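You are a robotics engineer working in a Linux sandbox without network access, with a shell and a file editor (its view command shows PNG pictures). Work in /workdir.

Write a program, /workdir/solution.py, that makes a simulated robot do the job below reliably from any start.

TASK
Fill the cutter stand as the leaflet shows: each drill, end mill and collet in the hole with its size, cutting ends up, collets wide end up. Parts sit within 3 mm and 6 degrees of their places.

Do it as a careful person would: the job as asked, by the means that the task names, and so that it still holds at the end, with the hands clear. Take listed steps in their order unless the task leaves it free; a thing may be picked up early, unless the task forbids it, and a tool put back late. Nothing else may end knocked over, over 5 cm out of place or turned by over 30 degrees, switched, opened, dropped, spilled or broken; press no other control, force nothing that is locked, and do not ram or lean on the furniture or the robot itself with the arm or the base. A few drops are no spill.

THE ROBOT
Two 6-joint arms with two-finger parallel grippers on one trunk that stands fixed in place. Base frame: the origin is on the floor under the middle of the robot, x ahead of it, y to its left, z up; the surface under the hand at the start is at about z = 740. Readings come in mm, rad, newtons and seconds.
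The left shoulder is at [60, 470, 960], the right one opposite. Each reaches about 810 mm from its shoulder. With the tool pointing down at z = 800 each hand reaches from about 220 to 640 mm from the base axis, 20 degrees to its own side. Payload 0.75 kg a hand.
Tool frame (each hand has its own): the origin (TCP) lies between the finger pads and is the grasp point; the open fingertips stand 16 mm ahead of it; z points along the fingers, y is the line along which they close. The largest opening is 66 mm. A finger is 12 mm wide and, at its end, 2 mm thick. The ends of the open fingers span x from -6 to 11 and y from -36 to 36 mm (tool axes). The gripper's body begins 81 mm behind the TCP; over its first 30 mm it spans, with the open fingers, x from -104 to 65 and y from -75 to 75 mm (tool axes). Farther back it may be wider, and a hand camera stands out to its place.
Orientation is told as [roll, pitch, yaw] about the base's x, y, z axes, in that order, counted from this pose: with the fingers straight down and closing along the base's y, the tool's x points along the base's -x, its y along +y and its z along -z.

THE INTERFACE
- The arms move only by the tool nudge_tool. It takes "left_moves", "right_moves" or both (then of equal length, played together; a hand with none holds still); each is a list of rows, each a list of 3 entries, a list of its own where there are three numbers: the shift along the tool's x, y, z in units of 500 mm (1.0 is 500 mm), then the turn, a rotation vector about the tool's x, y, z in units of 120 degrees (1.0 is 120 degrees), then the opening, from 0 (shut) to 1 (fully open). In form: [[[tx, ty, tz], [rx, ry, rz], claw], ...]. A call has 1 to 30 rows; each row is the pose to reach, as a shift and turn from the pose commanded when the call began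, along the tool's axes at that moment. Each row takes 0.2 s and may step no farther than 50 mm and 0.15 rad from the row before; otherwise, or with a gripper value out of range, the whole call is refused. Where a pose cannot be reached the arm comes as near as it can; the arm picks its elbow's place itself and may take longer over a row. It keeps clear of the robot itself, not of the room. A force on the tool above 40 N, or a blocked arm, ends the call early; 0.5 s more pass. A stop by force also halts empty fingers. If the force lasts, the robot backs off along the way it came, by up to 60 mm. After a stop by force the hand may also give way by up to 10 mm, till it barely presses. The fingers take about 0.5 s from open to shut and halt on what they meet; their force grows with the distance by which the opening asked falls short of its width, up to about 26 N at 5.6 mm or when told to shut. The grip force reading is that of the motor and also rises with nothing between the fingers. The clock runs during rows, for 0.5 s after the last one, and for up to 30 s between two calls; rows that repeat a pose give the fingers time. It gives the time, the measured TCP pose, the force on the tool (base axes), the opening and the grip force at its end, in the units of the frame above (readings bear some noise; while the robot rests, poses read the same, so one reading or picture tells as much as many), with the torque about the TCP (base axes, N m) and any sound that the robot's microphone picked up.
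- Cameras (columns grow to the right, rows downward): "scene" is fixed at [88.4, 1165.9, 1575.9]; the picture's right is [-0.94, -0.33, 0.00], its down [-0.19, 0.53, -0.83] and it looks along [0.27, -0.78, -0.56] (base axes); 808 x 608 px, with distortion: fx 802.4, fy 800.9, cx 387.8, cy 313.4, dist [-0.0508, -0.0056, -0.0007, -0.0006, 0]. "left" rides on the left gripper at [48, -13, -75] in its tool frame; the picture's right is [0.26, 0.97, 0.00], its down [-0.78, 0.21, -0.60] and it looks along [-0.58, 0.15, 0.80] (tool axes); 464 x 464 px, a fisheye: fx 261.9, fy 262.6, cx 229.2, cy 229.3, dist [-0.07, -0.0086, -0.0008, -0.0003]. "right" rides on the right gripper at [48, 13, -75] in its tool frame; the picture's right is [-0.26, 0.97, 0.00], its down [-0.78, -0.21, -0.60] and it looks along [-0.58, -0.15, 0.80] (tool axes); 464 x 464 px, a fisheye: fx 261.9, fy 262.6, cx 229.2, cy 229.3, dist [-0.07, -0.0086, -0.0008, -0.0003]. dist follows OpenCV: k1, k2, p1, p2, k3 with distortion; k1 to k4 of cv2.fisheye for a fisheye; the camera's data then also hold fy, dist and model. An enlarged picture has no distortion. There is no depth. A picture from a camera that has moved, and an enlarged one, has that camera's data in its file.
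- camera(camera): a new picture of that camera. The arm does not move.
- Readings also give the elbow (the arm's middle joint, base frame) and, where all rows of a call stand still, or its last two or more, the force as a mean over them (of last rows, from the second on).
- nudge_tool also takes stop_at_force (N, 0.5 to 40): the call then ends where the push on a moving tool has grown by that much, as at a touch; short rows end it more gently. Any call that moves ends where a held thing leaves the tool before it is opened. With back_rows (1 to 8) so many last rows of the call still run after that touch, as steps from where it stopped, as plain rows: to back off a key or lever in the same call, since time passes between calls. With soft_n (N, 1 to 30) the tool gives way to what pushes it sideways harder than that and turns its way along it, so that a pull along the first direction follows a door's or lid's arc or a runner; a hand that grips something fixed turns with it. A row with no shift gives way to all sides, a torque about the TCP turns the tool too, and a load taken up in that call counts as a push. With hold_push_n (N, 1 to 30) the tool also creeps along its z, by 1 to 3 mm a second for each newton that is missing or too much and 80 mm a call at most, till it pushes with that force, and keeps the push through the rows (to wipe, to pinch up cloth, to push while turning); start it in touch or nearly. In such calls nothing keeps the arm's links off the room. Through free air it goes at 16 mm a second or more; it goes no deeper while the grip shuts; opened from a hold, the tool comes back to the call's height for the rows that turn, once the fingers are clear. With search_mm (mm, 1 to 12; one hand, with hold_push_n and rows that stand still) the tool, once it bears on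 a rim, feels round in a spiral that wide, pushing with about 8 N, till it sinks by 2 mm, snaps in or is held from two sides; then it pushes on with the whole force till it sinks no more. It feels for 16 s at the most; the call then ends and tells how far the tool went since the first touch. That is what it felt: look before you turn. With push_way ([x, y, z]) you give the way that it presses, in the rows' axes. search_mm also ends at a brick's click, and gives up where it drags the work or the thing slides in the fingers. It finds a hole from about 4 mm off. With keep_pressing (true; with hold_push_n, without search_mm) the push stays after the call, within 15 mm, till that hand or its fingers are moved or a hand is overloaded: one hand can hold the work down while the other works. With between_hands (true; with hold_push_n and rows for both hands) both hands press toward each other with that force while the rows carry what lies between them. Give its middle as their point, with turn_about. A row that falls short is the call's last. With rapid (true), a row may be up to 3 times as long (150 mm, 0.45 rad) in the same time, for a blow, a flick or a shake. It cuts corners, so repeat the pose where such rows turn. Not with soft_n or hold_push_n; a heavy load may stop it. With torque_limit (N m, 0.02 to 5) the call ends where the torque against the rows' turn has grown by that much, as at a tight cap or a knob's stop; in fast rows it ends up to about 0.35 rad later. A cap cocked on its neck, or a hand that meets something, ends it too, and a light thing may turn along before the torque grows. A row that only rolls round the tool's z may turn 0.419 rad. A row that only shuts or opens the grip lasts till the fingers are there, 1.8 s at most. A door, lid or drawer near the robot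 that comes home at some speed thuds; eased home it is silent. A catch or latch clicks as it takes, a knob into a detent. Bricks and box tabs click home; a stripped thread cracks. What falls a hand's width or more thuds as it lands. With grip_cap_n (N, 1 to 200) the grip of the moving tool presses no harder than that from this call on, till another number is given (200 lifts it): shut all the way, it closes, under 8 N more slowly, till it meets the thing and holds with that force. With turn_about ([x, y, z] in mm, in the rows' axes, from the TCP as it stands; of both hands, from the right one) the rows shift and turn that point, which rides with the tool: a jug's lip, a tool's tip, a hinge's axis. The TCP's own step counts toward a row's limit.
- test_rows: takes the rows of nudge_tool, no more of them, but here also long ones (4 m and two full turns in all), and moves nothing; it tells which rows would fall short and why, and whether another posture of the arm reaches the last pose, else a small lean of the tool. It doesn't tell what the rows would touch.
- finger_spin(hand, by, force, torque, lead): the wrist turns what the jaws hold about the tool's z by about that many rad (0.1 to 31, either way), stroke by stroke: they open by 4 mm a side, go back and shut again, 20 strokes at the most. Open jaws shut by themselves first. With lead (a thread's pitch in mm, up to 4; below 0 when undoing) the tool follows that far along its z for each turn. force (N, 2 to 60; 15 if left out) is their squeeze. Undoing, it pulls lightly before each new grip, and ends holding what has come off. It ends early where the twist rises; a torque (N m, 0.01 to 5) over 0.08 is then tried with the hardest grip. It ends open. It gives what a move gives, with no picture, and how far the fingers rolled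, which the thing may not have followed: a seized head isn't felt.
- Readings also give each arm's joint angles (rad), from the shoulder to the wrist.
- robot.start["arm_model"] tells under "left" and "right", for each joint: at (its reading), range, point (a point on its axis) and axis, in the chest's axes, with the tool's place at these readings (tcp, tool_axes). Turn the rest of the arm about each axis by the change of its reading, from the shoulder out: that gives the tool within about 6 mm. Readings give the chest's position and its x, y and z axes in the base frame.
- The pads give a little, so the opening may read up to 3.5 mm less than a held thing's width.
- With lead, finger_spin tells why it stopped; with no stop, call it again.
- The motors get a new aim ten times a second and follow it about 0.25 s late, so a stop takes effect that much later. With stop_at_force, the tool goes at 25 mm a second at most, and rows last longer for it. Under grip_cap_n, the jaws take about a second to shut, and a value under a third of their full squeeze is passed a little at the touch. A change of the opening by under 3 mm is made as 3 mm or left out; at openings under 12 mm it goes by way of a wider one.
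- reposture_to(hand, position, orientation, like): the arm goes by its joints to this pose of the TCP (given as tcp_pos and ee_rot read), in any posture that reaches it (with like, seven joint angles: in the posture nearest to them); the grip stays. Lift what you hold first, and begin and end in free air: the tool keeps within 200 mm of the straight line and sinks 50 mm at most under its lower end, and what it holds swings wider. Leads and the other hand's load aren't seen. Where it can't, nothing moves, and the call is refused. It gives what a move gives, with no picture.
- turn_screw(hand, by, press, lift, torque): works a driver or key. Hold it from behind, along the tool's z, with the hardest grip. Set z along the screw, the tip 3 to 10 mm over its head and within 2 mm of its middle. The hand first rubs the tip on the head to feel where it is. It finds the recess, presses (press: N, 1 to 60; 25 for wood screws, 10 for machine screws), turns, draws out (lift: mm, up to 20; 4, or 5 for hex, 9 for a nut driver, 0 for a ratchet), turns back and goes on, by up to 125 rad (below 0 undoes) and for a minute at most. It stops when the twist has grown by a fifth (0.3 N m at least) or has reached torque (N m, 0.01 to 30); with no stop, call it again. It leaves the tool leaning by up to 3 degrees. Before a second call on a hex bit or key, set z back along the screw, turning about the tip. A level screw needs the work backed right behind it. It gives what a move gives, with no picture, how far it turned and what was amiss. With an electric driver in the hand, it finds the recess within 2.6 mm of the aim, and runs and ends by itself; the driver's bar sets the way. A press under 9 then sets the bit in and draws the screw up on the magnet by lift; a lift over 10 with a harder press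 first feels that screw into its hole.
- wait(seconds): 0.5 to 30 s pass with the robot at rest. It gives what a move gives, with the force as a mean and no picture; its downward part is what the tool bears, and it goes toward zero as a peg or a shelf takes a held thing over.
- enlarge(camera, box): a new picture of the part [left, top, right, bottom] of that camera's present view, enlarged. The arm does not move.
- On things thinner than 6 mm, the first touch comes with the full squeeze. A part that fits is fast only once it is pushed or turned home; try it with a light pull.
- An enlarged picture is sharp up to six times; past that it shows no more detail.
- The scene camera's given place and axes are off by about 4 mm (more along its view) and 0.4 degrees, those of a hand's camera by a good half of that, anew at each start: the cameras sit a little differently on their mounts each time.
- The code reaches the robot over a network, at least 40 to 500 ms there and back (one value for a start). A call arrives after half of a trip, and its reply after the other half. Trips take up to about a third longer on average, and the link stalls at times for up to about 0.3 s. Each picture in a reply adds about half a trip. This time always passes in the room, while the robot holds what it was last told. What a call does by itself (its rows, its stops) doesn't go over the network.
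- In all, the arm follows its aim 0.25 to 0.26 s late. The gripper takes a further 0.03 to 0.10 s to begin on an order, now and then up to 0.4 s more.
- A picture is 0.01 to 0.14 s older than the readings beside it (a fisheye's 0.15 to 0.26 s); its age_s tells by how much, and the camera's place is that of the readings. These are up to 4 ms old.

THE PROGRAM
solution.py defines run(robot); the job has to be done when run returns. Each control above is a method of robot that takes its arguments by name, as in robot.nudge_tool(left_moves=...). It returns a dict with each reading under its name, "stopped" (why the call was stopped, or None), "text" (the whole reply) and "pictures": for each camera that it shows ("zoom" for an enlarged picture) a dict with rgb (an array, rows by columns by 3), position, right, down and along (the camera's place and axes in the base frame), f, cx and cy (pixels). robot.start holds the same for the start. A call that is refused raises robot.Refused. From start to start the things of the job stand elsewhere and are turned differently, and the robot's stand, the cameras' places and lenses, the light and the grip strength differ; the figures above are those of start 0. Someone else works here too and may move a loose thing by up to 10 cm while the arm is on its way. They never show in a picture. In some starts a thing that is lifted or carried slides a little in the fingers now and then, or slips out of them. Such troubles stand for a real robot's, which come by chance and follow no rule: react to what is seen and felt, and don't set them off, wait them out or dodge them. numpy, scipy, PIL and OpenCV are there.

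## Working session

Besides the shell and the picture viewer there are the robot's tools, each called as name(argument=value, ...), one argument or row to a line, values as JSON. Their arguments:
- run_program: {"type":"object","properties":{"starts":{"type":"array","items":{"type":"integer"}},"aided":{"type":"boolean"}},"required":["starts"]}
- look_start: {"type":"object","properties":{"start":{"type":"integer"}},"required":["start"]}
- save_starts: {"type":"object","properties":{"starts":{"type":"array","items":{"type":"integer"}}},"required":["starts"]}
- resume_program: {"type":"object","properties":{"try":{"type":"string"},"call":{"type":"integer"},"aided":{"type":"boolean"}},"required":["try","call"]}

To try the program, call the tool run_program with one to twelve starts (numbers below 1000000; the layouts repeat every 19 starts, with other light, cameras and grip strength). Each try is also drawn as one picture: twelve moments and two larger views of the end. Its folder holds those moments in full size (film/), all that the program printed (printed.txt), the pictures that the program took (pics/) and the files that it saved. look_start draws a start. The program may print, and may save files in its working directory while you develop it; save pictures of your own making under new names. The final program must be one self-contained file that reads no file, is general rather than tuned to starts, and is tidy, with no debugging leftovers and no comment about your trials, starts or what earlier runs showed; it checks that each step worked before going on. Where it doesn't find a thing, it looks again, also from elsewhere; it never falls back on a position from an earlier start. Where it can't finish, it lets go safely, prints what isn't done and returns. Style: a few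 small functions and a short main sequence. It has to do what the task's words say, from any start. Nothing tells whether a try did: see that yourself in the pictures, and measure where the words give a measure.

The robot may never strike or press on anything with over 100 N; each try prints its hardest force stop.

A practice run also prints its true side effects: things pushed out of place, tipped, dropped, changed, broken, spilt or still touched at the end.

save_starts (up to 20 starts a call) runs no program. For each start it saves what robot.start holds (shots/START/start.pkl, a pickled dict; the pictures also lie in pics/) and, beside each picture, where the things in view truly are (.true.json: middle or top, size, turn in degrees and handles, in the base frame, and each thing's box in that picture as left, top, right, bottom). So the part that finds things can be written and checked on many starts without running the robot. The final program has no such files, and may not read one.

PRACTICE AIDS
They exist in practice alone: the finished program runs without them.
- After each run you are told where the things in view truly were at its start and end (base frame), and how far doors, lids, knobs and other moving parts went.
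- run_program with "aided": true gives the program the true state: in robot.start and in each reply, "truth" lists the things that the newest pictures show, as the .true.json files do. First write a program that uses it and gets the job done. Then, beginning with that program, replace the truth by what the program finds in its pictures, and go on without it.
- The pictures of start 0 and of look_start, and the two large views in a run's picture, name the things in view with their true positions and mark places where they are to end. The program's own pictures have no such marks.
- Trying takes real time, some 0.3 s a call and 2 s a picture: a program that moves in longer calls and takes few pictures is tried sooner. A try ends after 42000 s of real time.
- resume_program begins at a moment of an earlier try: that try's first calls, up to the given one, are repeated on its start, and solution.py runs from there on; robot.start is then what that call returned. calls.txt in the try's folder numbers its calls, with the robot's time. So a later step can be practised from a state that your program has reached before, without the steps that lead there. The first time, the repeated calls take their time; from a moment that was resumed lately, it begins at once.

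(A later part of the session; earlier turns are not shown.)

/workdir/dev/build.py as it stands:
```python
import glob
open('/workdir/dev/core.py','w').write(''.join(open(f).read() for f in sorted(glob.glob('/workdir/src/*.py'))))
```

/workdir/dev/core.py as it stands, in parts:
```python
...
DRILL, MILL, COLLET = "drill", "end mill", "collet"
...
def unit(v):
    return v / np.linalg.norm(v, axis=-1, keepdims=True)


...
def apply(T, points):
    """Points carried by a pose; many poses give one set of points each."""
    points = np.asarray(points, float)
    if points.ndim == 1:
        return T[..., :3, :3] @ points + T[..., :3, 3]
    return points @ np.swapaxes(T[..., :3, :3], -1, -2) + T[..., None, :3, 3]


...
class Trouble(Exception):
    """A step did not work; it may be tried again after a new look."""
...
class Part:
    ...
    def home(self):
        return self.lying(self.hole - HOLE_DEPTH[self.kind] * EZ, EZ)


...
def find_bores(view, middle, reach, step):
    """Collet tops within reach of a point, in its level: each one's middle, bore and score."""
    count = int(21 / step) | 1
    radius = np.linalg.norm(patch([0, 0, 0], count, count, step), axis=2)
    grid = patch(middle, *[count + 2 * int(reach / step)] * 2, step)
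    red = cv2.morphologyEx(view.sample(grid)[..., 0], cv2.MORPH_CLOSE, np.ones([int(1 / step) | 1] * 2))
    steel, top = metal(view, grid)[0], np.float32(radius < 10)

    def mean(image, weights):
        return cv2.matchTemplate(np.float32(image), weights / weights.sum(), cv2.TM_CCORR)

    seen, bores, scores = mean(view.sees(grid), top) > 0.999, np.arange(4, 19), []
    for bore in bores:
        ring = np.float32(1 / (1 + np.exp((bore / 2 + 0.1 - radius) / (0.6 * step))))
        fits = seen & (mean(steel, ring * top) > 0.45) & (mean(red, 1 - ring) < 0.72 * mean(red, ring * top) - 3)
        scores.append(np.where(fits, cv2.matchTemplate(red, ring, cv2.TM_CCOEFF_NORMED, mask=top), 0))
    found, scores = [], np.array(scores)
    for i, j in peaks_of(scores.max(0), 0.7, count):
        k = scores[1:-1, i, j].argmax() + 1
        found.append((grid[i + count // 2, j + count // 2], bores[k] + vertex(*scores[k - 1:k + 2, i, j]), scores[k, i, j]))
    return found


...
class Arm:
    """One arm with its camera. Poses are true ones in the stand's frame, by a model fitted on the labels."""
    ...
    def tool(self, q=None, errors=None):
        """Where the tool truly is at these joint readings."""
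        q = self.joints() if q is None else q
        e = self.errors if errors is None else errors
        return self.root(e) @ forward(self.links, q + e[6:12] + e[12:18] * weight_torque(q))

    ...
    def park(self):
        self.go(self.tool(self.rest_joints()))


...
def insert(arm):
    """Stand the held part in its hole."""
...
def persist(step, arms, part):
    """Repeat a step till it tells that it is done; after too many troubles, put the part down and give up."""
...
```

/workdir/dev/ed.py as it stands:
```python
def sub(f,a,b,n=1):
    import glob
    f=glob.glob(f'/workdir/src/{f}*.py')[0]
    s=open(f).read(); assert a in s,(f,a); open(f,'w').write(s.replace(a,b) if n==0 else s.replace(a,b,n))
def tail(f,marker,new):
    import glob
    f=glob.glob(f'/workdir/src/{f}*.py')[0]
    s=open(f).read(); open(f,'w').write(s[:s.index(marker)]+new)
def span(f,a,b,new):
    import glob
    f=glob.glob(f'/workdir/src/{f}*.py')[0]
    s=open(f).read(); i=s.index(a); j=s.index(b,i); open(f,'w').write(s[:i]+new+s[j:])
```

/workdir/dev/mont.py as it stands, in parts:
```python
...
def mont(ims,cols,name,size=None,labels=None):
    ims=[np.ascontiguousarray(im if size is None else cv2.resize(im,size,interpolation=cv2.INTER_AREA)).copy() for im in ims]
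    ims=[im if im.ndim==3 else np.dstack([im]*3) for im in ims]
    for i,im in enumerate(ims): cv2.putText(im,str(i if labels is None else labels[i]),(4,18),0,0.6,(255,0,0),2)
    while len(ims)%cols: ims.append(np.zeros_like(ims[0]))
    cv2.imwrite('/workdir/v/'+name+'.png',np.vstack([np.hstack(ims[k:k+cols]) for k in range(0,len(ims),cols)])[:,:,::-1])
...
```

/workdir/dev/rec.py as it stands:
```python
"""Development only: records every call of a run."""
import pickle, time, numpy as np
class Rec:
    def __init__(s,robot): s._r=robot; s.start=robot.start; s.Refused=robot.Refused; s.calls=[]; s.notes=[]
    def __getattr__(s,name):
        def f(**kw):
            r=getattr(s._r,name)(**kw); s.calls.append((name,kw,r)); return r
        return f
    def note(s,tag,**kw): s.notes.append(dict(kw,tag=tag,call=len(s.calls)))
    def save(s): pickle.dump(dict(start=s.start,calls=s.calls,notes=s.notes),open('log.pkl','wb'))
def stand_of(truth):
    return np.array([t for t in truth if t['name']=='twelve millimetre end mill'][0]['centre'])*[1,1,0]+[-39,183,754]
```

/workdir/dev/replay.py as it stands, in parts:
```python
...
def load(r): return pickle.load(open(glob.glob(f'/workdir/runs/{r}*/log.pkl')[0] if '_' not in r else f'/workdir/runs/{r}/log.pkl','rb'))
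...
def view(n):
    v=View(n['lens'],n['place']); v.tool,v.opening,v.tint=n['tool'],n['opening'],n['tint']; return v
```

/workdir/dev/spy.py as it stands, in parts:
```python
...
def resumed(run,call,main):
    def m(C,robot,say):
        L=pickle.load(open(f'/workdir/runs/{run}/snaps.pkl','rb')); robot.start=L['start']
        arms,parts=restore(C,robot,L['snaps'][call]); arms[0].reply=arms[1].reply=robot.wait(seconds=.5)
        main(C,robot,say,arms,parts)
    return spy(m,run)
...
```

resume_program(
  try="023_start23",
  call=562,
  aided=true,
)

```text
start 23: the program ran to its end; ended at 1302 s after 33 calls; force stops 0; side effects: none; picture: runs/026_start23/film.png
truly, at the start (base frame, mm): six millimetre collet middle [316.0, -305.0, 771.0], turned 84.0 degrees; eight millimetre collet middle [269.0, -305.0, 771.0], turned -154.0 degrees; ten millimetre collet middle [516.0, 1.0, 771.0], turned -129.0 degrees; twelve millimetre collet middle [373.0, -290.0, 771.0], turned 144.0 degrees; fourteen millimetre collet middle [277.0, -56.0, 771.0], turned 151.0 degrees; sixteen millimetre collet middle [280.0, -195.0, 771.0], turned -90.0 degrees; six millimetre end mill middle [448.0, -143.0, 770.0], turned -90.0 degrees; eight millimetre end mill middle [448.0, -303.0, 772.0], turned -90.0 degrees; ten millimetre end mill middle [448.0, -223.0, 773.0], turned -90.0 degrees; twelve millimetre end mill middle [448.0, -103.0, 774.0], turned -90.0 degrees; fourteen millimetre end mill middle [448.0, -263.0, 776.0], turned -90.0 degrees; sixteen millimetre end mill middle [448.0, -183.0, 777.0], turned -90.0 degrees; six millimetre jobber drill middle [364.0, 433.0, 770.0], turned -90.0 degrees; seven millimetre jobber drill middle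 [369.0, 293.0, 771.0], turned -90.0 degrees; eight millimetre jobber drill middle [372.0, 363.0, 772.0], turned -90.0 degrees; nine millimetre jobber drill middle [374.0, 468.0, 772.0], turned -90.0 degrees
truly, at the end (base frame, mm): six millimetre collet middle [367.0, 185.0, 779.0], turned -80.0 degrees; eight millimetre collet middle [269.0, -305.0, 771.0], turned -154.0 degrees; ten millimetre collet middle [290.0, 64.0, 771.0], turned -143.0 degrees; twelve millimetre collet middle [373.0, -290.0, 771.0], turned 144.0 degrees; fourteen millimetre collet middle [277.0, -56.0, 771.0], turned 151.0 degrees; sixteen millimetre collet middle [280.0, -195.0, 771.0], turned -90.0 degrees; six millimetre end mill middle [417.0, 185.0, 798.0], turned 2.0 degrees; eight millimetre end mill middle [417.0, 143.0, 801.0], turned -1.0 degrees; ten millimetre end mill middle [417.0, 101.0, 806.0], turned 139.0 degrees; twelve millimetre end mill middle [417.0, 59.0, 811.0], turned 95.0 degrees; fourteen millimetre end mill middle [417.0, 17.0, 813.0], turned -90.0 degrees; sixteen millimetre end mill middle [417.0, -25.0, 816.0], turned -89.0 degrees; six millimetre jobber drill middle [467.0, 191.0, 820.0], turned -91.0 degrees; seven millimetre jobber drill middle [467.0, 154.0, 828.0], turned -95.0 degrees; eight millimetre jobber drill middle [467.0, 117.0, 832.0], turned -102.0 degrees; nine millimetre jobber drill middle [467.0, 80.0, 836.0], turned -91.0 degrees
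['8 mm collet', '10 mm collet', '12 mm collet', '14 mm collet', '16 mm collet']
```

```bash
cd /workdir; cat runs/026_start23/out.txt; cat dev/show.py; python3 dev/show.py 026_start23 1 33 p | tail -3
```

```text
[1] look [-150.   75.]
[7]   collet 10 mm collet [-119.6  -15.4] [(np.float64(10.3), 0.98)] err [-0.4 -0.9  0. ] dtilt 0
[8]   fallen? 0.48 [-121.8  157.6   12. ] heading -106
[8] take l 6 mm collet [-117.3  173.8    9.6 -126.3  141.4   14.3] 26/44/11
[15]   fallen? 0.54 [-125.8  157.2   12.3] heading -106
[15]   pre [] err [ 1.2  0.8 -0.3] dtilt 0
[18]   gap l 24.6
[23]   held l [] foot moved [0. 0. 0.] gap 24.6 err [ 1.8 -0.6  0.1] dtilt 1
[25]   sink True  [-1.3  1.1 -7.9]
[26]   sink True  [ -0.6   0.6 -11. ]
[31]   seated 6 mm collet True [] err [0.4 0.  0. ] dtilt 0
[33] real time 59
"""usage: show.py run first last [pics]"""
from replay import *
r,a,b=sys.argv[1],int(sys.argv[2]),int(sys.argv[3]); L=load(r); ims=[];lab=[]
np.set_printoptions(precision=1,suppress=True,linewidth=200)
for k in range(a,b+1):
    n,kw,x=L['calls'][k-1]
    for c,p in x.get('pictures',{}).items(): ims.append(p['rgb']); lab.append('%d %s'%(k,c))
    if len(sys.argv)>4: continue
    side=[s for s in('left','right') if s+'_moves' in kw]
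    print(k,n[:5],*[(s[0],len(kw[s+'_moves'])) for s in side],*[f"{s[0]} {x[s+'_tcp_pos']} F{x[s+'_wrist_force']} gap {x[s+'_finger_gap']} {x[s+'_grip_force']}N" for s in('left','right') if s+'_tcp_pos' in x],x.get('stopped') or '',[l[:90] for l in x['text'].split('\n') if 'heard' in l] or '')
if ims: mont(ims,min(len(ims),5),'a',(380,380),lab)
```

View /workdir/v/a.png

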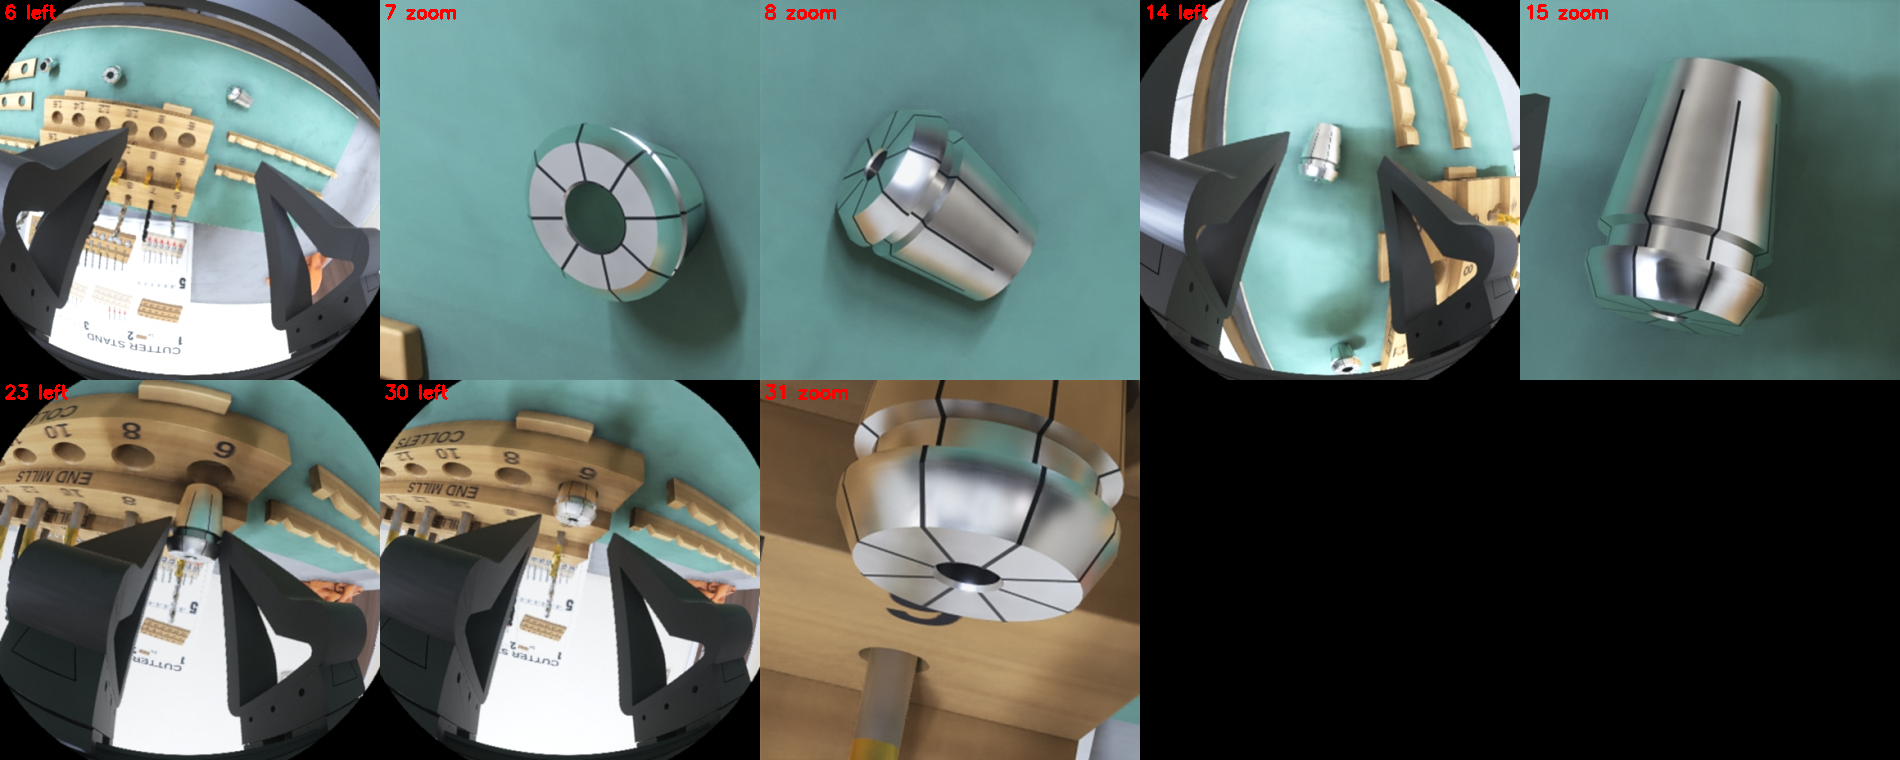

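```bash
cd /workdir; cat > dev/t55.py <<'E'
from replay import *
import os
out=[]
for r in sorted(glob.glob('/workdir/runs/02[36]_*')):
    L=load(os.path.basename(r))
    for n in L['notes']:
        if n['tag']=='view' and n['ctx'] and n['ctx'][0]=='is_seated' and n['ctx'][1][0]==COLLET and n['lens'].get('model')!='fisheye':
            v=view(n); p=Part(*n['ctx'][1]); f=find_bores(v,p.home()[1],4,.35)
            out.append((f[0][2],f[0][1]-p.size,np.linalg.norm(f[0][0]-p.home()[1]),unit(v.place[:3,3]-p.home()[1])[2]))
out=np.array(out); print(len(out),out.min(0),out.max(0)); print(out[np.argsort(out[:,0])[:5]])
E
python3 dev/t55.py
cat > dev/e4.py <<'E'
"""Practice harness: lets go of parts while they are carried, to exercise the recovery."""
import numpy as np
def make(names,seed,drops=1):
  def main(C,robot,say,arms,parts):
    rng=np.random.default_rng(seed); st={'left':0}
    f=C.Arm.send
    def send(arm,commands):
        if arm.held and not arm.other.held and st['left'] and len(commands)>9 and arm.opening==0 and rng.random()<.45:
            st['left']-=1; k=int(rng.integers(3,len(commands)-2))
            f(arm,commands[:k]); say('  DROP',arm.held,C.apply(arm.tool(),arm.grasp).ravel())
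            arm.opening=2*arm.held.radius+4; f(arm,[arm.command]*4); arm.opening=0; f(arm,[arm.command]*4)
            raise C.Trouble('let go by the harness')
        f(arm,commands)
    C.Arm.send=send
    for p in parts:
        if not p.seated and (names is None or (p.kind,p.size) in names):
            st['left']=drops
            g=C.find_again
            def once(arms,part,n=[0]):
                try: g(arms,part)
                except C.Trouble: raise KeyError
            C.find_again=once
            try: C.persist(C.step_home,arms,p)
            except KeyError: say('  NOT FOUND',p)
            C.find_again=g
            from spy import true_of
            say('RESULT',p,p.seated)
    for a in arms: a.park()
    print([str(p) for p in parts if not p.seated])
  return main
E
python3 - <<'E'
import pickle
for r in ('023_start20','023_start24'):
    S=pickle.load(open(f'/workdir/runs/{r}/snaps.pkl','rb'))['snaps']
    seen={}
    for c,s in S.items(): seen.setdefault(sum(p['seated'] for p in s['parts']),c)
    print(r,seen)
E
```

```text
48 [ 0.8  -1.11  0.    0.27] [ 0.95 -0.05  1.78  0.85]
[[ 0.8  -0.63  0.7   0.31]
 [ 0.82 -0.93  1.78  0.32]
 [ 0.82 -1.06  1.11  0.3 ]
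 [ 0.82 -1.08  0.35  0.27]
 [ 0.83 -1.09  1.11  0.3 ]]
023_start20 {0: 114, np.int64(1): 138, np.int64(2): 162, np.int64(3): 186, np.int64(4): 209, np.int64(5): 232, np.int64(6): 256, np.int64(7): 294, np.int64(8): 335, np.int64(9): 367, np.int64(10): 405, np.int64(11): 446, np.int64(12): 487, np.int64(13): 527, np.int64(14): 568, np.int64(15): 591, np.int64(16): 614, np.int64(17): 636, np.int64(18): 656}
023_start24 {0: 117, np.int64(1): 140, np.int64(2): 163, np.int64(3): 187, np.int64(4): 210, np.int64(5): 234, np.int64(6): 258, np.int64(7): 281, np.int64(8): 320, np.int64(9): 361, np.int64(10): 402, np.int64(11): 443, np.int64(12): 482, np.int64(13): 522, np.int64(14): 559, np.int64(15): 596, np.int64(16): 616, np.int64(17): 639, np.int64(18): 663}
```

```bash
cd /workdir; cat > dev/t55.py <<'E'
from replay import *
import os
out=[]
for r in sorted(glob.glob('/workdir/runs/02[36]_*')):
    L=load(os.path.basename(r))
    for n in L['notes']:
        if n['tag']=='view' and n['ctx'] and n['ctx'][0] in('is_seated','check_place') and n['ctx'][1][0]==COLLET and n['lens'].get('model')!='fisheye':
            v=view(n); p=Part(*n['ctx'][1]); top=p.home()[1] if n['ctx'][0]=='is_seated' else n['parts'][n['ctx'][1]][0][1]; f=find_bores(v,top,6,.35)
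            if f: out.append((n['ctx'][0]=='is_seated',unit(v.place[:3,3]-top)[2],f[0][1]-p.size,f[0][2]))
out=np.array(out)
for s in (0,1):
  for lo in np.arange(.2,1,.1):
    m=(out[:,0]==s)&(out[:,1]>=lo)&(out[:,1]<lo+.1)
    if m.any(): print(s,'%.1f'%lo,m.sum(),out[m,2].min().round(2),out[m,2].max().round(2),out[m,3].min().round(2))
E
python3 dev/t55.py
```

```text
0 0.4 11 -0.74 -0.08 0.9
0 0.5 35 -0.62 0.05 0.84
0 0.6 7 -0.44 -0.17 0.91
0 0.7 2 -0.11 -0.08 0.98
0 0.8 6 -0.18 -0.0 0.87
1 0.2 4 -1.11 -0.85 0.82
1 0.3 7 -1.09 -0.63 0.8
1 0.4 35 -0.77 -0.15 0.88
1 0.8 2 -0.17 -0.05 0.84
```

```bash
cd /workdir; cat > dev/e_.py <<'E'
from ed import *
sub('36','''    found, scores = [], np.array(scores)
''','''    found, scores = [], np.array(scores)
    bores = bores + 1.6 * (1 - unit(view.place[:3, 3] - middle)[2]) ** 2  # a slanting view makes a bore look narrow
''')
E
python3 dev/e_.py && python3 dev/build.py && python3 dev/t55.py
cat > solution.py <<'E'
import sys; sys.path.insert(0,'/workdir/dev')
from spy import resumed
import e4
run=resumed('023_start20',114,e4.make(None,1))
E
```

```text
0 0.4 11 -0.28 0.39 0.9
0 0.5 35 -0.34 0.35 0.84
0 0.6 7 -0.28 -0.02 0.91
0 0.7 2 -0.03 -0.0 0.98
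0 0.8 6 -0.15 0.03 0.87
1 0.2 4 -0.27 -0.04 0.82
1 0.3 7 -0.31 0.12 0.8
1 0.4 35 -0.24 0.35 0.88
1 0.8 2 -0.13 -0.01 0.84
```

resume_program(
  try="023_start20",
  call=114,
  aided=true,
)

```text
start 20: the program ran to its end; ended at 3638 s after 1721 calls; force stops 0; side effects: none; picture: runs/027_start20/film.png
truly, at the start (base frame, mm): six millimetre collet middle [301.0, -327.0, 771.0], turned 175.0 degrees; eight millimetre collet middle [395.0, -245.0, 771.0], turned -90.0 degrees; ten millimetre collet middle [577.0, -218.0, 771.0], turned -22.0 degrees; twelve millimetre collet middle [576.0, -279.0, 771.0], turned -174.0 degrees; fourteen millimetre collet middle [349.0, -23.0, 771.0], turned 0.0 degrees; sixteen millimetre collet middle [330.0, -245.0, 771.0], turned -90.0 degrees; six millimetre end mill middle [498.0, -193.0, 770.0], turned -90.0 degrees; eight millimetre end mill middle [498.0, -353.0, 772.0], turned -90.0 degrees; ten millimetre end mill middle [498.0, -273.0, 773.0], turned -90.0 degrees; twelve millimetre end mill middle [498.0, -153.0, 774.0], turned -90.0 degrees; fourteen millimetre end mill middle [498.0, -313.0, 776.0], turned -90.0 degrees; sixteen millimetre end mill middle [498.0, -233.0, 777.0], turned -90.0 degrees; six millimetre jobber drill middle [414.0, 383.0, 770.0], turned -90.0 degrees; seven millimetre jobber drill middle [419.0, 243.0, 771.0], turned -90.0 degrees; eight millimetre jobber drill middle [422.0, 313.0, 772.0], turned -90.0 degrees; nine millimetre jobber drill middle [424.0, 418.0, 772.0], turned -90.0 degrees
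truly, at the end (base frame, mm): six millimetre collet middle [417.0, 135.0, 779.0], turned 66.0 degrees; eight millimetre collet middle [418.0, 93.0, 779.0], turned -57.0 degrees; ten millimetre collet middle [417.0, 51.0, 779.0], turned 8.0 degrees; twelve millimetre collet middle [411.0, 6.0, 786.0], turned 101.0 degrees; fourteen millimetre collet middle [417.0, -33.0, 779.0], turned -20.0 degrees; sixteen millimetre collet middle [417.0, -75.0, 779.0], turned -70.0 degrees; six millimetre end mill middle [468.0, 135.0, 798.0], turned -146.0 degrees; eight millimetre end mill middle [467.0, 93.0, 801.0], turned 12.0 degrees; ten millimetre end mill middle [366.0, -20.0, 759.0], turned 165.0 degrees; twelve millimetre end mill middle [467.0, 9.0, 811.0], turned -52.0 degrees; fourteen millimetre end mill middle [467.0, -33.0, 813.0], turned -143.0 degrees; sixteen millimetre end mill middle [467.0, -75.0, 816.0], turned -29.0 degrees; six millimetre jobber drill middle [517.0, 141.0, 820.0], turned -112.0 degrees; seven millimetre jobber drill middle [518.0, 104.0, 828.0], turned -70.0 degrees; eight millimetre jobber drill middle [517.0, 67.0, 832.0], turned 169.0 degrees; nine millimetre jobber drill middle [517.0, 30.0, 836.0], turned -96.0 degrees
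Trouble: let go by the harness
Trouble: let go by the harness
Trouble: let go by the harness
Trouble: let go by the harness
Trouble: let go by the harness
Trouble: the 12 mm drill does not stand in its hole
Trouble: let go by the harness
Trouble: let go by the harness
Trouble: let go by the harness
Trouble: let go by the harness
Trouble: let go by the harness
Trouble: let go by the harness
Trouble: let go by the harness
Trouble: let go by the harness
Trouble: let go by the harness
Trouble: the 8 mm collet is not where it was
Trouble: let go by the harness
Trouble: let go by the harness
Trouble: the 14 mm collet does not go into its hole
Trouble: the 14 mm collet is not where it was
['12 mm drill', '11 mm drill', '10 mm end mill', '8 mm collet', '12 mm collet']
```

```bash
cd /workdir; ls runs | tail -3; grep -v 'sink True\|swivelled False\|  gap \|collet .* mm collet\|cutter .* dtilt -\?0$\|  held' runs/027_start20/out.txt | cut -c1-150 | awk '/ look /{n++; next} {if(n) print "   (" n " looks)"; n=0; print}' | head -150
```

```text
025_start23
026_start23
027_start20
[1] take l 9 mm drill [-99.2 388.8  18.2  25.8 389.1  18.2] 62/42/5
[6]   pre [0.87, 0.84] err [ 1.   0.2 -0.1] dtilt 0
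[18]   DROP 9 mm drill [ 57.5   0.5  43.9  56.8   0.  168.9]
[20] PRINT Trouble: let go by the harness
[38]   sink False stirred [14.9 -4.8 22.3]
[56]   sink False stirred [10.5 -2.1 -8.9]
[60]   seated 9 mm drill True [0.89] err [ 1.4 -1.   0. ] dtilt 0
[60] RESULT 9 mm drill True
[60] take l 8 mm drill [-97.3 284.   17.5  19.7 284.5  17.5] 56/28/5
[65]   pre [0.72, 0.74] err [0.8 0.1 0.6] dtilt 0
[69]   DROP 8 mm drill [-95.7 282.9  58.5  21.3 283.   59.1]
[71] PRINT Trouble: let go by the harness
   (1 looks)
[78]   cutter 12 mm drill [-105.5  318.1   46.5  318.8] True dL -1.2 dw -1.0
[81]   cutter 10 mm drill [-100.8  176.8   31.2  178.1] True dL -1.4 dw -0.4
[82]   cutter 11 mm drill [-101.   247.6   35.   249.1] True dL -2.3 dw -1.7
[83] take l 8 mm drill [-95.6 283.2  17.5  21.4 284.   17.5] 56/28/5
[87]   pre [0.73, 0.76] err [0.6 0.3 0.5] dtilt -0
[105]   seated 8 mm drill True [0.73] err [ 1.4 -1.   0. ] dtilt 0
[105] RESULT 8 mm drill True
[105] take l 7 mm drill [-95.  213.1  16.7  14.  213.6  16.7] 56/36/5
[110]   pre [0.8, 0.82] err [0.2 0.1 0.3] dtilt -0
[114]   DROP 7 mm drill [-95.9 214.3  31.   13.1 214.2  30.8]
[116] PRINT Trouble: let go by the harness
   (1 looks)
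[123]   cutter 12 mm drill [-105.5  319.    46.5  319.5] True dL -0.7 dw -1.1
[125]   cutter 11 mm drill [-101.8  248.    37.2  249.1] True dL -1.8 dw -1.7
[126]   cutter 10 mm drill [-100.8  177.4   31.7  178.9] True dL -1.4 dw -1.0
[127] take l 7 mm drill [-95.5 213.2  16.7  13.5 213.7  16.7] 56/36/5
[131]   pre [0.84, 0.82] err [ 1.  -0.1  0.2] dtilt -0
[149]   seated 7 mm drill True [0.9] err [ 1.4 -1.   0. ] dtilt 0
[149] RESULT 7 mm drill True
[149] take l 6 mm drill [-92.  354.   16.    1.  353.8  16. ] 50/36/5
[154]   pre [0.76, 0.73] err [ 1.8 -0.9 -0. ] dtilt 0
[158]   DROP 6 mm drill [-92.5 353.4  51.4   0.5 353.7  51.5]
[160] PRINT Trouble: let go by the harness
   (1 looks)
[167]   cutter 12 mm drill [-104.9  317.9   46.1  318.8] True dL -0.7 dw -1.1
[169]   cutter 11 mm drill [-100.9  247.    36.1  249.4] True dL -3.8 dw -2.1
[169] take l 6 mm drill [-91.7 353.6  16.    1.3 354.   16. ] 50/36/5
[173]   pre [0.73, 0.73] err [ 1.4 -0.7 -0. ] dtilt 0
[191]   seated 6 mm drill True [0.71] err [0.4 0.  0. ] dtilt 0
[191] RESULT 6 mm drill True
[191] take l 12 mm drill [-104.5  318.2   20.3   46.4  319.4   20.3] 70/28/5
[196]   pre [0.73, 0.76]
[202]   DROP 12 mm drill [ 46.2 -99.  120.9  45.4 -99.5 271.9]
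[204] PRINT Trouble: let go by the harness
[223]   sink False stirred [17.2 -4.1 29.4]
[239]   swivelled True [0.33] [-0.3  1.6  1.3 11.6 -0. ]
[255]   swivelled True [0.36] [  3.6   1.4   1.1 -25.9   0. ]
[271]   swivelled True [0.4] [  5.7   1.6   1.3 -10.9   0. ]
[291]   seated 12 mm drill False [0.45]
[294]   seated 12 mm drill False [0.39]
[294] PRINT Trouble: the 12 mm drill does not stand in its hole
   (3 looks)
[317]   collet None [  5.4 -64.4] []
   (4 looks)
[344]   collet None [  36.6 -386. ] []
   (9 looks)
[392]   cutter 10 mm drill [-98.5 178.6  32.5 179.4] True dL -0.9 dw -1.3
   (1 looks)
[397]   cutter 11 mm drill [-100.2  248.9   34.7  249.3] True dL -1.8 dw -1.4
   (8 looks)
[429]   NOT FOUND 12 mm drill
[429] RESULT 12 mm drill False
[429] take l 11 mm drill [-101.7  249.1   19.6   40.3  249.3   19.6] 70/32/5
[433]   pre [0.86, 0.84]
[438]   DROP 11 mm drill [ 15.4 -27.4 220.8  15.6 -28.4 362.8]
[439]   !! heard: thud
[440] PRINT Trouble: let go by the harness
   (1 looks)
[447]   collet None [ 20.8 -87.2] []
   (1 looks)
[454]   collet None [ 123.6 -105.2] []
   (1 looks)
[460]   collet None [   6.2 -108.8] []
   (2 looks)
[472]   collet None [  5.4 -64.4] []
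   (4 looks)
[496]   collet None [ 62.8 -64. ] []
   (1 looks)
[503]   cutter 10 mm drill [-98.5 178.5  32.5 179.1] True dL -1.4 dw -1.2
   (4 looks)
[524]   collet None [  35.8 -386. ] []
   (11 looks)
[577]   NOT FOUND 11 mm drill
[577] RESULT 11 mm drill False
[577] take l 10 mm drill [-98.8 179.1  18.9  34.2 179.4  18.9] 70/24/5
[581]   pre [0.74, 0.78]
[586]   DROP 10 mm drill [-93.5 177.6  80.8  33.1 167.9 120.5]
[588] PRINT Trouble: let go by the harness
   (1 looks)
[595]   cutter 10 mm drill [-93.2 205.7  34.5 168.5] True dL -1.4 dw -1.0
[595] take l 10 mm drill [-92.1 205.7  23.   35.5 168.5  23. ] 70/24/5
[599]   pre [0.74, 0.78]
[618]   seated 10 mm drill False [0.6]
[621]   seated 10 mm drill True [0.78]
[621] RESULT 10 mm drill True
[621] take r 16 mm end mill [  -5.6 -264.5   23.1   86.3 -261.6   23.1] 45/-0/8
[627]   pre [0.73, 0.8] err [-0.7 -0.3  0. ] dtilt 0
[631]   DROP 16 mm end mill [  -8.  -263.6   45.1   84.  -262.6   44.8]
[633] PRINT Trouble: let go by the harness
   (1 looks)
[648] take r 16 mm end mill [  -8.  -263.5   23.1   84.  -263.3   23.1] 47/-0/8
[653]   pre [0.72, 0.8] err [-0.7  0.7  0.1] dtilt 0
[657]   hand over
[685]   seated 16 mm end mill True [] err [0.4 0.  0.5] dtilt 0
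[685] RESULT 16 mm end mill True
[685] take r 14 mm end mill [  -5.2 -345.    21.7   81.8 -343.1   21.7] 80/24/5
[691]   pre [0.77, 0.83] err [-0.2  0.2  0.2] dtilt -0
[695]   DROP 14 mm end mill [  -6.8 -342.8   58.4   80.2 -341.6   57.7]
[697] PRINT Trouble: let go by the harness
   (1 looks)
[710] take r 14 mm end mill [  -6.6 -343.5   21.7   80.4 -343.    21.7] 46/-0/8
[715]   pre [0.68, 0.78] err [-0.8  0.5  0.5] dtilt 0
[719]   hand over
[750]   seated 14 mm end mill True [] err [ 0.4 -1.   0. ] dtilt 0
[750] RESULT 14 mm end mill True
[750] take r 12 mm end mill [  -3.9 -180.6   20.3   79.1 -183.8   20.3] 44/-0/8
[756]   pre [0.71, 0.79] err [-0.5  1.5  0.2] dtilt 0
[760]   DROP 12 mm end mill [  -2.6 -182.3   32.3   80.3 -184.9   32.4]
[762] PRINT Trouble: let go by the harness
   (1 looks)
[773]   collet None [ 63.7 -65.6] []
[776] take r 12 mm end mill [  -2.2 -183.    20.3   80.8 -182.7   20.3] 42/-10/8
[781]   pre [0.71, 0.76] err [-1.2 -0.8 -0.3] dtilt 0
[785]   hand over
[814]   seated 12 mm end mill True [] err [0.4 0.  0. ] dtilt 0
[814] RESULT 12 mm end mill True
[814] take r 10 mm end mill [   3.3 -304.6   18.9   75.3 -302.9   18.9] 37/-10/8
[820]   pre [0.7, 0.78] err [-1.2 -0.1  0.2] dtilt 0
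[824]   hand over
[825]   DROP 10 mm end mill [-121.4  -96.8  150.4  -61.3  -62.7  170.8]
[826]   !! heard: thud
[827] PRINT Trouble: let go by the harness
   (1 looks)
[835]   cutter None [-105.2  -84.9  -88.6  -20.4] True
   (1 looks)
[840]   collet None [ 22.  -95.6] []
[841]   cutter None [-106.   -84.7  -89.9  -22.2] True
   (2 looks)
[855]   cutter None [-103.7  -87.3  -86.9  -23. ] True
   (1 looks)
[861]   cutter None [-104.7  -88.9  -88.3  -26. ] True
   (1 looks)
[867]   collet None [ 122.8 -104.4] []
   (4 looks)
[889]   collet None [ 62.8 -64. ] []
   (5 looks)
[915]   collet None [  35.8 -386. ] []
```

```bash
cd /workdir; grep -v 'sink True\|swivelled False\|  gap \|collet .* mm collet\|cutter .* dtilt -\?0$\|  held\|collet None' runs/027_start20/out.txt | cut -c1-150 | awk '/ look /{n++; next} /fallen\? 0\.[012]/{m++; next} {if(n||m) print "   (" n " looks, " m " low)"; n=0; m=0; print}' | awk '/NOT FOUND 10 mm end/{f=1} f' | head -110
```

```text
[962]   NOT FOUND 10 mm end mill
[962] RESULT 10 mm end mill False
[962] take r 8 mm end mill [   9.  -383.8   17.5   71.9 -382.5   17.5] 30/-0/8
[967]   pre [0.66, 0.75] err [-2.1  0.5  0.6] dtilt 0
[971]   hand over
[998]   seated 8 mm end mill True [] err [0.4 0.  0. ] dtilt 0
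[998] RESULT 8 mm end mill True
[998] take r 6 mm end mill [  11.3 -223.3   16.    68.3 -222.6   16. ] 29/-10/8
[1003]   pre [0.74, 0.77] err [-1.7  0.1  0. ] dtilt 0
[1007]   DROP 6 mm end mill [  11.  -222.7   40.2   68.  -223.8   40.2]
[1009] PRINT Trouble: let go by the harness
   (1 looks, 0 low)
[1020] take r 6 mm end mill [  10.1 -223.4   16.    67.1 -223.2   16. ] 30/-0/8
[1025]   pre [0.74, 0.75] err [-0.5 -0.  -0. ] dtilt -0
[1029]   hand over
[1067]   seated 6 mm end mill True [] err [0.4 0.  1. ] dtilt 0
[1067] RESULT 6 mm end mill True
[1067] take r 6 mm collet [-158.3 -356.5    0.  -158.3 -356.5   34. ] 31/60/5
[1074]   pre [] err [-0.6 -1.5  0. ] dtilt 0
[1078]   DROP 6 mm collet [-158.4 -357.2   20.7 -158.2 -357.    54.7]
[1080] PRINT Trouble: let go by the harness
   (1 looks, 0 low)
[1088]   fallen? 0.51 [-177.1 -342.7   12. ] heading 144
[1088] take r 6 mm collet [-163.5 -352.6    9.6 -190.7 -332.8   14.3] 25/8/8
[1094]   fallen? 0.56 [-174.3 -340.7   12.1] heading 139
[1094]   pre [] err [-2.3 -2.3 -0.1] dtilt -0
[1098]   set down [-127.9  -83.4    9.6 -122.1 -116.6   14.4]
[1104] take r 6 mm collet [-127.9  -83.4    9.6 -122.1 -116.6   14.4] 26/36/11
[1110]   fallen? 0.59 [-122.6 -101.2   12.1] heading -82
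[1110]   pre [] err [-1.   0.2 -0.1] dtilt 0
[1126]   seated 6 mm collet True [] err [ 0.4 -1.   0. ] dtilt 0
[1126] RESULT 6 mm collet True
[1126] take r 8 mm collet [ -64.4 -275.6    0.   -64.4 -275.6   34. ] 31/50/5
[1131]   pre [] err [-0.5 -0.8  0. ] dtilt 0
[1136]   DROP 8 mm collet [-44.3  61.5  34.3 -44.4  61.6  68.3]
[1138] PRINT Trouble: let go by the harness
   (2 looks, 1 low)
[1155]   fallen? 0.32 [-36.3  70.5  33.7] heading 0
   (1 looks, 1 low)
[1162]   fallen? 0.35 [ 20.6 -93.9  50.9] heading 154
[1163]   fallen? 0.34 [  4.4 -78.1  47.9] heading 154
   (1 looks, 1 low)
[1171]   fallen? 0.31 [-36.1  69.2  34.2] heading 5
   (2 looks, 1 low)
[1182]   fallen? 0.43 [  47.6 -112.6   61.8] heading 163
[1182] take r 8 mm collet [  63.7 -117.4   59.4   31.5 -107.7   64.1] 25/22/14
   (0 looks, 1 low)
[1189] PRINT Trouble: the 8 mm collet is not where it was
   (1 looks, 1 low)
[1200]   fallen? 0.32 [  7.7 -26.9  47.8] heading -134
[1201]   fallen? 0.33 [ 43.6 -64.9  61.8] heading 144
   (1 looks, 1 low)
[1212]   fallen? 0.32 [  5.3 -84.4  48.3] heading 158
   (0 looks, 1 low)
[1214]   fallen? 0.32 [  47.7 -118.4   62.3] heading 173
   (1 looks, 1 low)
[1222]   fallen? 0.31 [  35.3 -107.    61.7] heading 149
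[1223]   fallen? 0.31 [  45.5 -105.7   61.7] heading 144
   (1 looks, 1 low)
[1232]   fallen? 0.31 [ 25.5 -99.1  61.7] heading 154
   (0 looks, 1 low)
[1234]   fallen? 0.34 [ 100.7 -123.3   11.7] heading 178
   (1 looks, 1 low)
[1241]   fallen? 0.40 [  48.5 -113.5   61.7] heading 163
   (0 looks, 1 low)
[1243]   fallen? 0.32 [-23.2 -68.2  47.7] heading 144
   (1 looks, 0 low)
[1251]   cutter None [-103.6  -87.1  -86.5  -23.3] True
   (2 looks, 2 low)
[1265]   fallen? 0.34 [  4.8 -78.4  48.2] heading 154
[1266]   fallen? 0.32 [ 14.  -85.1  49.7] heading -29
   (1 looks, 1 low)
[1275]   cutter None [-105.5  -84.8  -89.3  -20.3] True
[1276]   fallen? 0.32 [  0.8 -74.6  47.9] heading 149
   (1 looks, 0 low)
[1282]   cutter None [-104.7  -88.7  -88.8  -26.2] True
[1283]   fallen? 0.36 [-101.8  -67.4   12. ] heading -115
   (15 looks, 4 low)
[1353]   NOT FOUND 8 mm collet
[1353] RESULT 8 mm collet False
[1353] take r 10 mm collet [ 117.8 -247.8    0.   117.8 -247.8   34. ] 31/50/5
[1359]   pre [] err [-1.1  0.3  0. ] dtilt 0
[1375]   seated 10 mm collet True [] err [0.4 0.  0. ] dtilt 0
[1375] RESULT 10 mm collet True
[1375] take r 12 mm collet [ 117.1 -309.2    0.   117.1 -309.2   34. ] 31/50/5
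[1382]   pre [] err [-1.1  0.8  0. ] dtilt 0
[1387]   DROP 12 mm collet [-63.5 -45.6 141.7 -63.4 -45.6 175.7]
[1388]   !! heard: thud
[1389] PRINT Trouble: let go by the harness
   (1 looks, 0 low)
[1400]   cutter None [-105.5  -84.4  -89.4  -21.9] True
[1401]   cutter None [ -12.1  -68.8   94.2 -133.6] False
[1402]   fallen? 0.32 [-33.4  86.4  33.7] heading -115
[1403]   fallen? 0.38 [ 23.3 -93.8  47.6] heading 154
   (0 looks, 1 low)
[1405]   fallen? 0.33 [ 23.  -89.2  62.3] heading 149
[1406]   fallen? 0.32 [ 21.2 -47.2  47.6] heading 158
   (1 looks, 0 low)
[1414]   cutter None [-105.2  -83.6  -89.3  -23.6] True
   (0 looks, 2 low)
[1417]   fallen? 0.32 [ 20.7 -93.9  50.1] heading 149
[1418]   fallen? 0.34 [  4.2 -77.9  47.8] heading 154
   (1 looks, 1 low)
[1427]   cutter None [-105.4  -85.1  -91.3  -25.7] True
[1428]   fallen? 0.32 [  5.  -85.1  47.9] heading 163
   (1 looks, 1 low)
[1437]   cutter None [-103.4  -87.3  -86.7  -23. ] True
   (1 looks, 5 low)
[1451]   fallen? 0.32 [  56.  -101.8   62.1] heading 139
   (1 looks, 2 low)
```

```bash
cd /workdir; ls runs/027_start20 runs/027_start20/film; python3 dev/show.py 027_start20 17 24; python3 dev/show.py 027_start20 201 206
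```

```text
runs/027_start20:
calls.txt
film
film.png
log.pkl
out.txt
pics
printed.txt
snaps.pkl
solution.py

runs/027_start20/film:
00_0s.png
01_103s.png
02_180s.png
03_346s.png
04_656s.png
05_898s.png
06_1226s.png
07_1514s.png
08_2074s.png
09_2842s.png
10_3150s.png
11_3638s.png
17 nudge ('l', 8) l [506.6, 26.2, 874.0] F[0.0, 0.3, -1.0] gap 7.8 29.1N r [330.1, -470.0, 1050.0] F[-1.6, -0.8, -2.5] gap 66.0 0.1N  
18 nudge ('l', 7) l [506.3, 25.2, 864.5] F[2.0, -1.9, 4.2] gap 7.8 29.0N r [330.1, -470.0, 1050.1] F[-0.8, 0.0, -1.7] gap 66.0 0.0N  
19 nudge ('l', 4) l [506.1, 25.2, 864.3] F[0.9, 0.1, -0.4] gap 12.8 0.1N r [330.2, -470.0, 1050.1] F[-1.0, -0.6, -0.3] gap 66.0 0.1N  
20 nudge ('l', 4) l [506.0, 25.2, 864.3] F[-0.7, 1.6, 0.2] gap 7.8 28.8N r [330.1, -470.2, 1050.3] F[-1.5, -0.6, -0.9] gap 66.0 0.0N  
21 wait l [506.0, 25.3, 864.3] F[-1.0, 2.0, 0.5] gap 7.8 28.6N r [330.1, -470.2, 1050.3] F[0.1, 0.1, -0.7] gap 66.0 0.0N  
22 wait l [506.0, 25.3, 864.3] F[0.1, 1.4, 0.3] gap 7.8 29.2N r [330.1, -470.2, 1050.4] F[-0.9, -0.6, -0.7] gap 66.0 0.0N  
23 nudge ('l', 11) l [506.1, 25.3, 897.0] F[6.6, -8.4, -1.7] gap 7.8 28.6N r [330.2, -470.1, 1050.4] F[0.1, 0.2, 0.0] gap 66.0 0.0N  
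24 nudge ('l', 7) l [506.6, 25.4, 883.0] F[-1.0, -0.1, 0.0] gap 7.8 29.1N r [330.2, -470.1, 1050.5] F[-1.1, 0.4, -1.8] gap 66.0 0.0N  
201 nudge ('l', 30) l [475.0, -45.8, 1028.9] F[-8.8, 12.2, -2.5] gap 11.1 29.7N r [330.4, -469.9, 1050.6] F[-1.0, -0.1, -0.5] gap 66.0 0.1N  
202 nudge ('l', 3) l [494.5, -73.5, 948.3] F[-7.1, 12.0, 2.2] gap 11.1 28.8N r [330.4, -469.9, 1050.6] F[-0.4, 0.7, 0.6] gap 66.0 0.1N  
203 nudge ('l', 4) l [495.6, -73.8, 949.5] F[-6.7, 11.0, 0.8] gap 16.1 0.1N r [330.4, -469.9, 1050.6] F[0.0, -0.1, -0.2] gap 66.0 0.1N  
204 nudge ('l', 4) l [496.1, -73.9, 949.7] F[-6.5, 8.6, 0.9] gap 11.1 28.8N r [330.4, -469.9, 1050.6] F[-1.0, 0.2, -0.7] gap 66.0 0.0N  
205 wait l [496.0, -74.1, 949.5] F[-4.9, 7.7, 0.7] gap 11.1 28.9N r [330.4, -469.9, 1050.6] F[0.1, 0.8, 0.1] gap 66.0 0.0N  
206 wait l [496.1, -74.1, 949.5] F[-5.6, 8.0, 1.2] gap 11.1 28.7N r [330.4, -469.9, 1050.6] F[0.5, -0.5, 0.1] gap 66.0 0.0N  
```

```bash
cd /workdir; grep -v 'sink True\|swivelled False\|  gap \|collet .* mm collet\|cutter .* dtilt -\?0$\|collet None\| look \|fallen? 0.[0-3]\|cutter None' runs/027_start20/out.txt | cut -c1-150 | awk '/NOT FOUND 12 mm col/{f=1} f' | head -60; python3 - <<'E'
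import sys; sys.path.insert(0,'dev')
from replay import *
L=load('027_start20'); ims=[];lab=[]
for c in (835,841,1182,1400,1401,1403,291,1155):
    for p in L['calls'][c-1][2]['pictures'].values(): ims.append(p['rgb']); lab.append(c)
mont(ims,4,'a',(420,420),lab)
E
```

```text
[1567]   NOT FOUND 12 mm collet
[1567] RESULT 12 mm collet False
[1567] take r 14 mm collet [-110.7  -52.6    0.  -110.7  -52.6   34. ] 31/50/5
[1573]   pre [] err [ 1.3 -0.8  0. ] dtilt 0
[1581]   held r [] foot moved [0. 0. 0.] gap 24.4 err [1.2 0.5 0.4] dtilt 1
[1583]   DROP 14 mm collet [-43.8 -63.7  19.  -43.7 -63.5  53. ]
[1585] PRINT Trouble: let go by the harness
[1591]   held r [] foot moved [0. 0. 0.] gap 24.1 err [  0.9  -1.  -11.4] dtilt 4
[1594]   sink False stirred [ 1.1  1.4 -2.1]
[1597]   held r [] foot moved [0. 0. 0.] gap 24.1 err [  1.2  -0.7 -11.2] dtilt 5
[1600]   sink False stirred [ 1.   1.6 -2.1]
[1603]   held r [] foot moved [0. 0. 0.] gap 24.1 err [  0.5  -0.8 -11.2] dtilt 6
[1606]   sink False stirred [ 2.5  1.8 -2.1]
[1609]   held r [] foot moved [0. 0. 0.] gap 24.1 err [ -0.4  -1.2 -10.9] dtilt 6
[1612]   sink False stirred [-0.2  1.4 -2.5]
[1615]   held r [] foot moved [0. 0. 0.] gap 24.1 err [  2.5   0.  -10.4] dtilt 9
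[1618]   sink False stirred [ 1.4  2.1 -2.1]
[1621]   held r [] foot moved [0. 0. 0.] gap 24.1 err [ -0.1  -0.8 -10.6] dtilt 6
[1624]   sink False stirred [-0.4  1.4 -2.3]
[1627]   held r [] foot moved [0. 0. 0.] gap 24.1 err [  1.3  -0.7 -10.7] dtilt 6
[1630]   sink False stirred [ 4.4  3.6 -0.7]
[1633]   held r [] foot moved [0. 0. 0.] gap 24.1 err [ -1.4  -1.4 -10.7] dtilt 11
[1636]   sink False stirred [4.7 3.2 6.5]
[1637]   set down [-120. -150.    0. -120. -150.   34.]
[1641] PRINT Trouble: the 14 mm collet does not go into its hole
[1643] take r 14 mm collet [-120. -150.    0. -120. -150.   34.] 31/50/5
[1647] PRINT Trouble: the 14 mm collet is not where it was
[1661]   fallen? 0.49 [-107.6 -148.2   12. ] heading 19
[1661] take r 14 mm collet [-123.5 -153.7    9.7  -91.7 -142.7   14.4] 25/8/8
[1666]   fallen? 0.50 [-109.2 -143.8   12. ] heading 19
[1666]   pre [] err [ 0.6 -4.2 -0. ] dtilt -0
[1670]   set down [-127.9  -46.6    9.6 -122.1  -13.4   14.4]
[1674] take l 14 mm collet [-127.9  -46.6    9.6 -122.1  -13.4   14.4] 26/44/11
[1680]   fallen? 0.62 [-122.2  -32.    12. ] heading 82
[1680]   pre [] err [ 1.6 -1.   0. ] dtilt 0
[1689]   held l [] foot moved [0. 0. 0.] gap 24.4 err [ 1.2 -1.3 -0. ] dtilt 1
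[1697]   seated 14 mm collet True [] err [0.4 0.  0. ] dtilt 0
[1697] RESULT 14 mm collet True
[1697] take r 16 mm collet [-129.2 -274.4    0.  -129.2 -274.4   34. ] 31/50/5
[1705]   pre [] err [ 0.3 -1.1  0. ] dtilt 0
[1712]   held r [] foot moved [0. 0. 0.] gap 24.3 err [ 1.1  1.2 -0.1] dtilt 3
[1720]   seated 16 mm collet True [] err [0.4 0.  0. ] dtilt 0
[1720] RESULT 16 mm collet True
[1721] real time 3435
```

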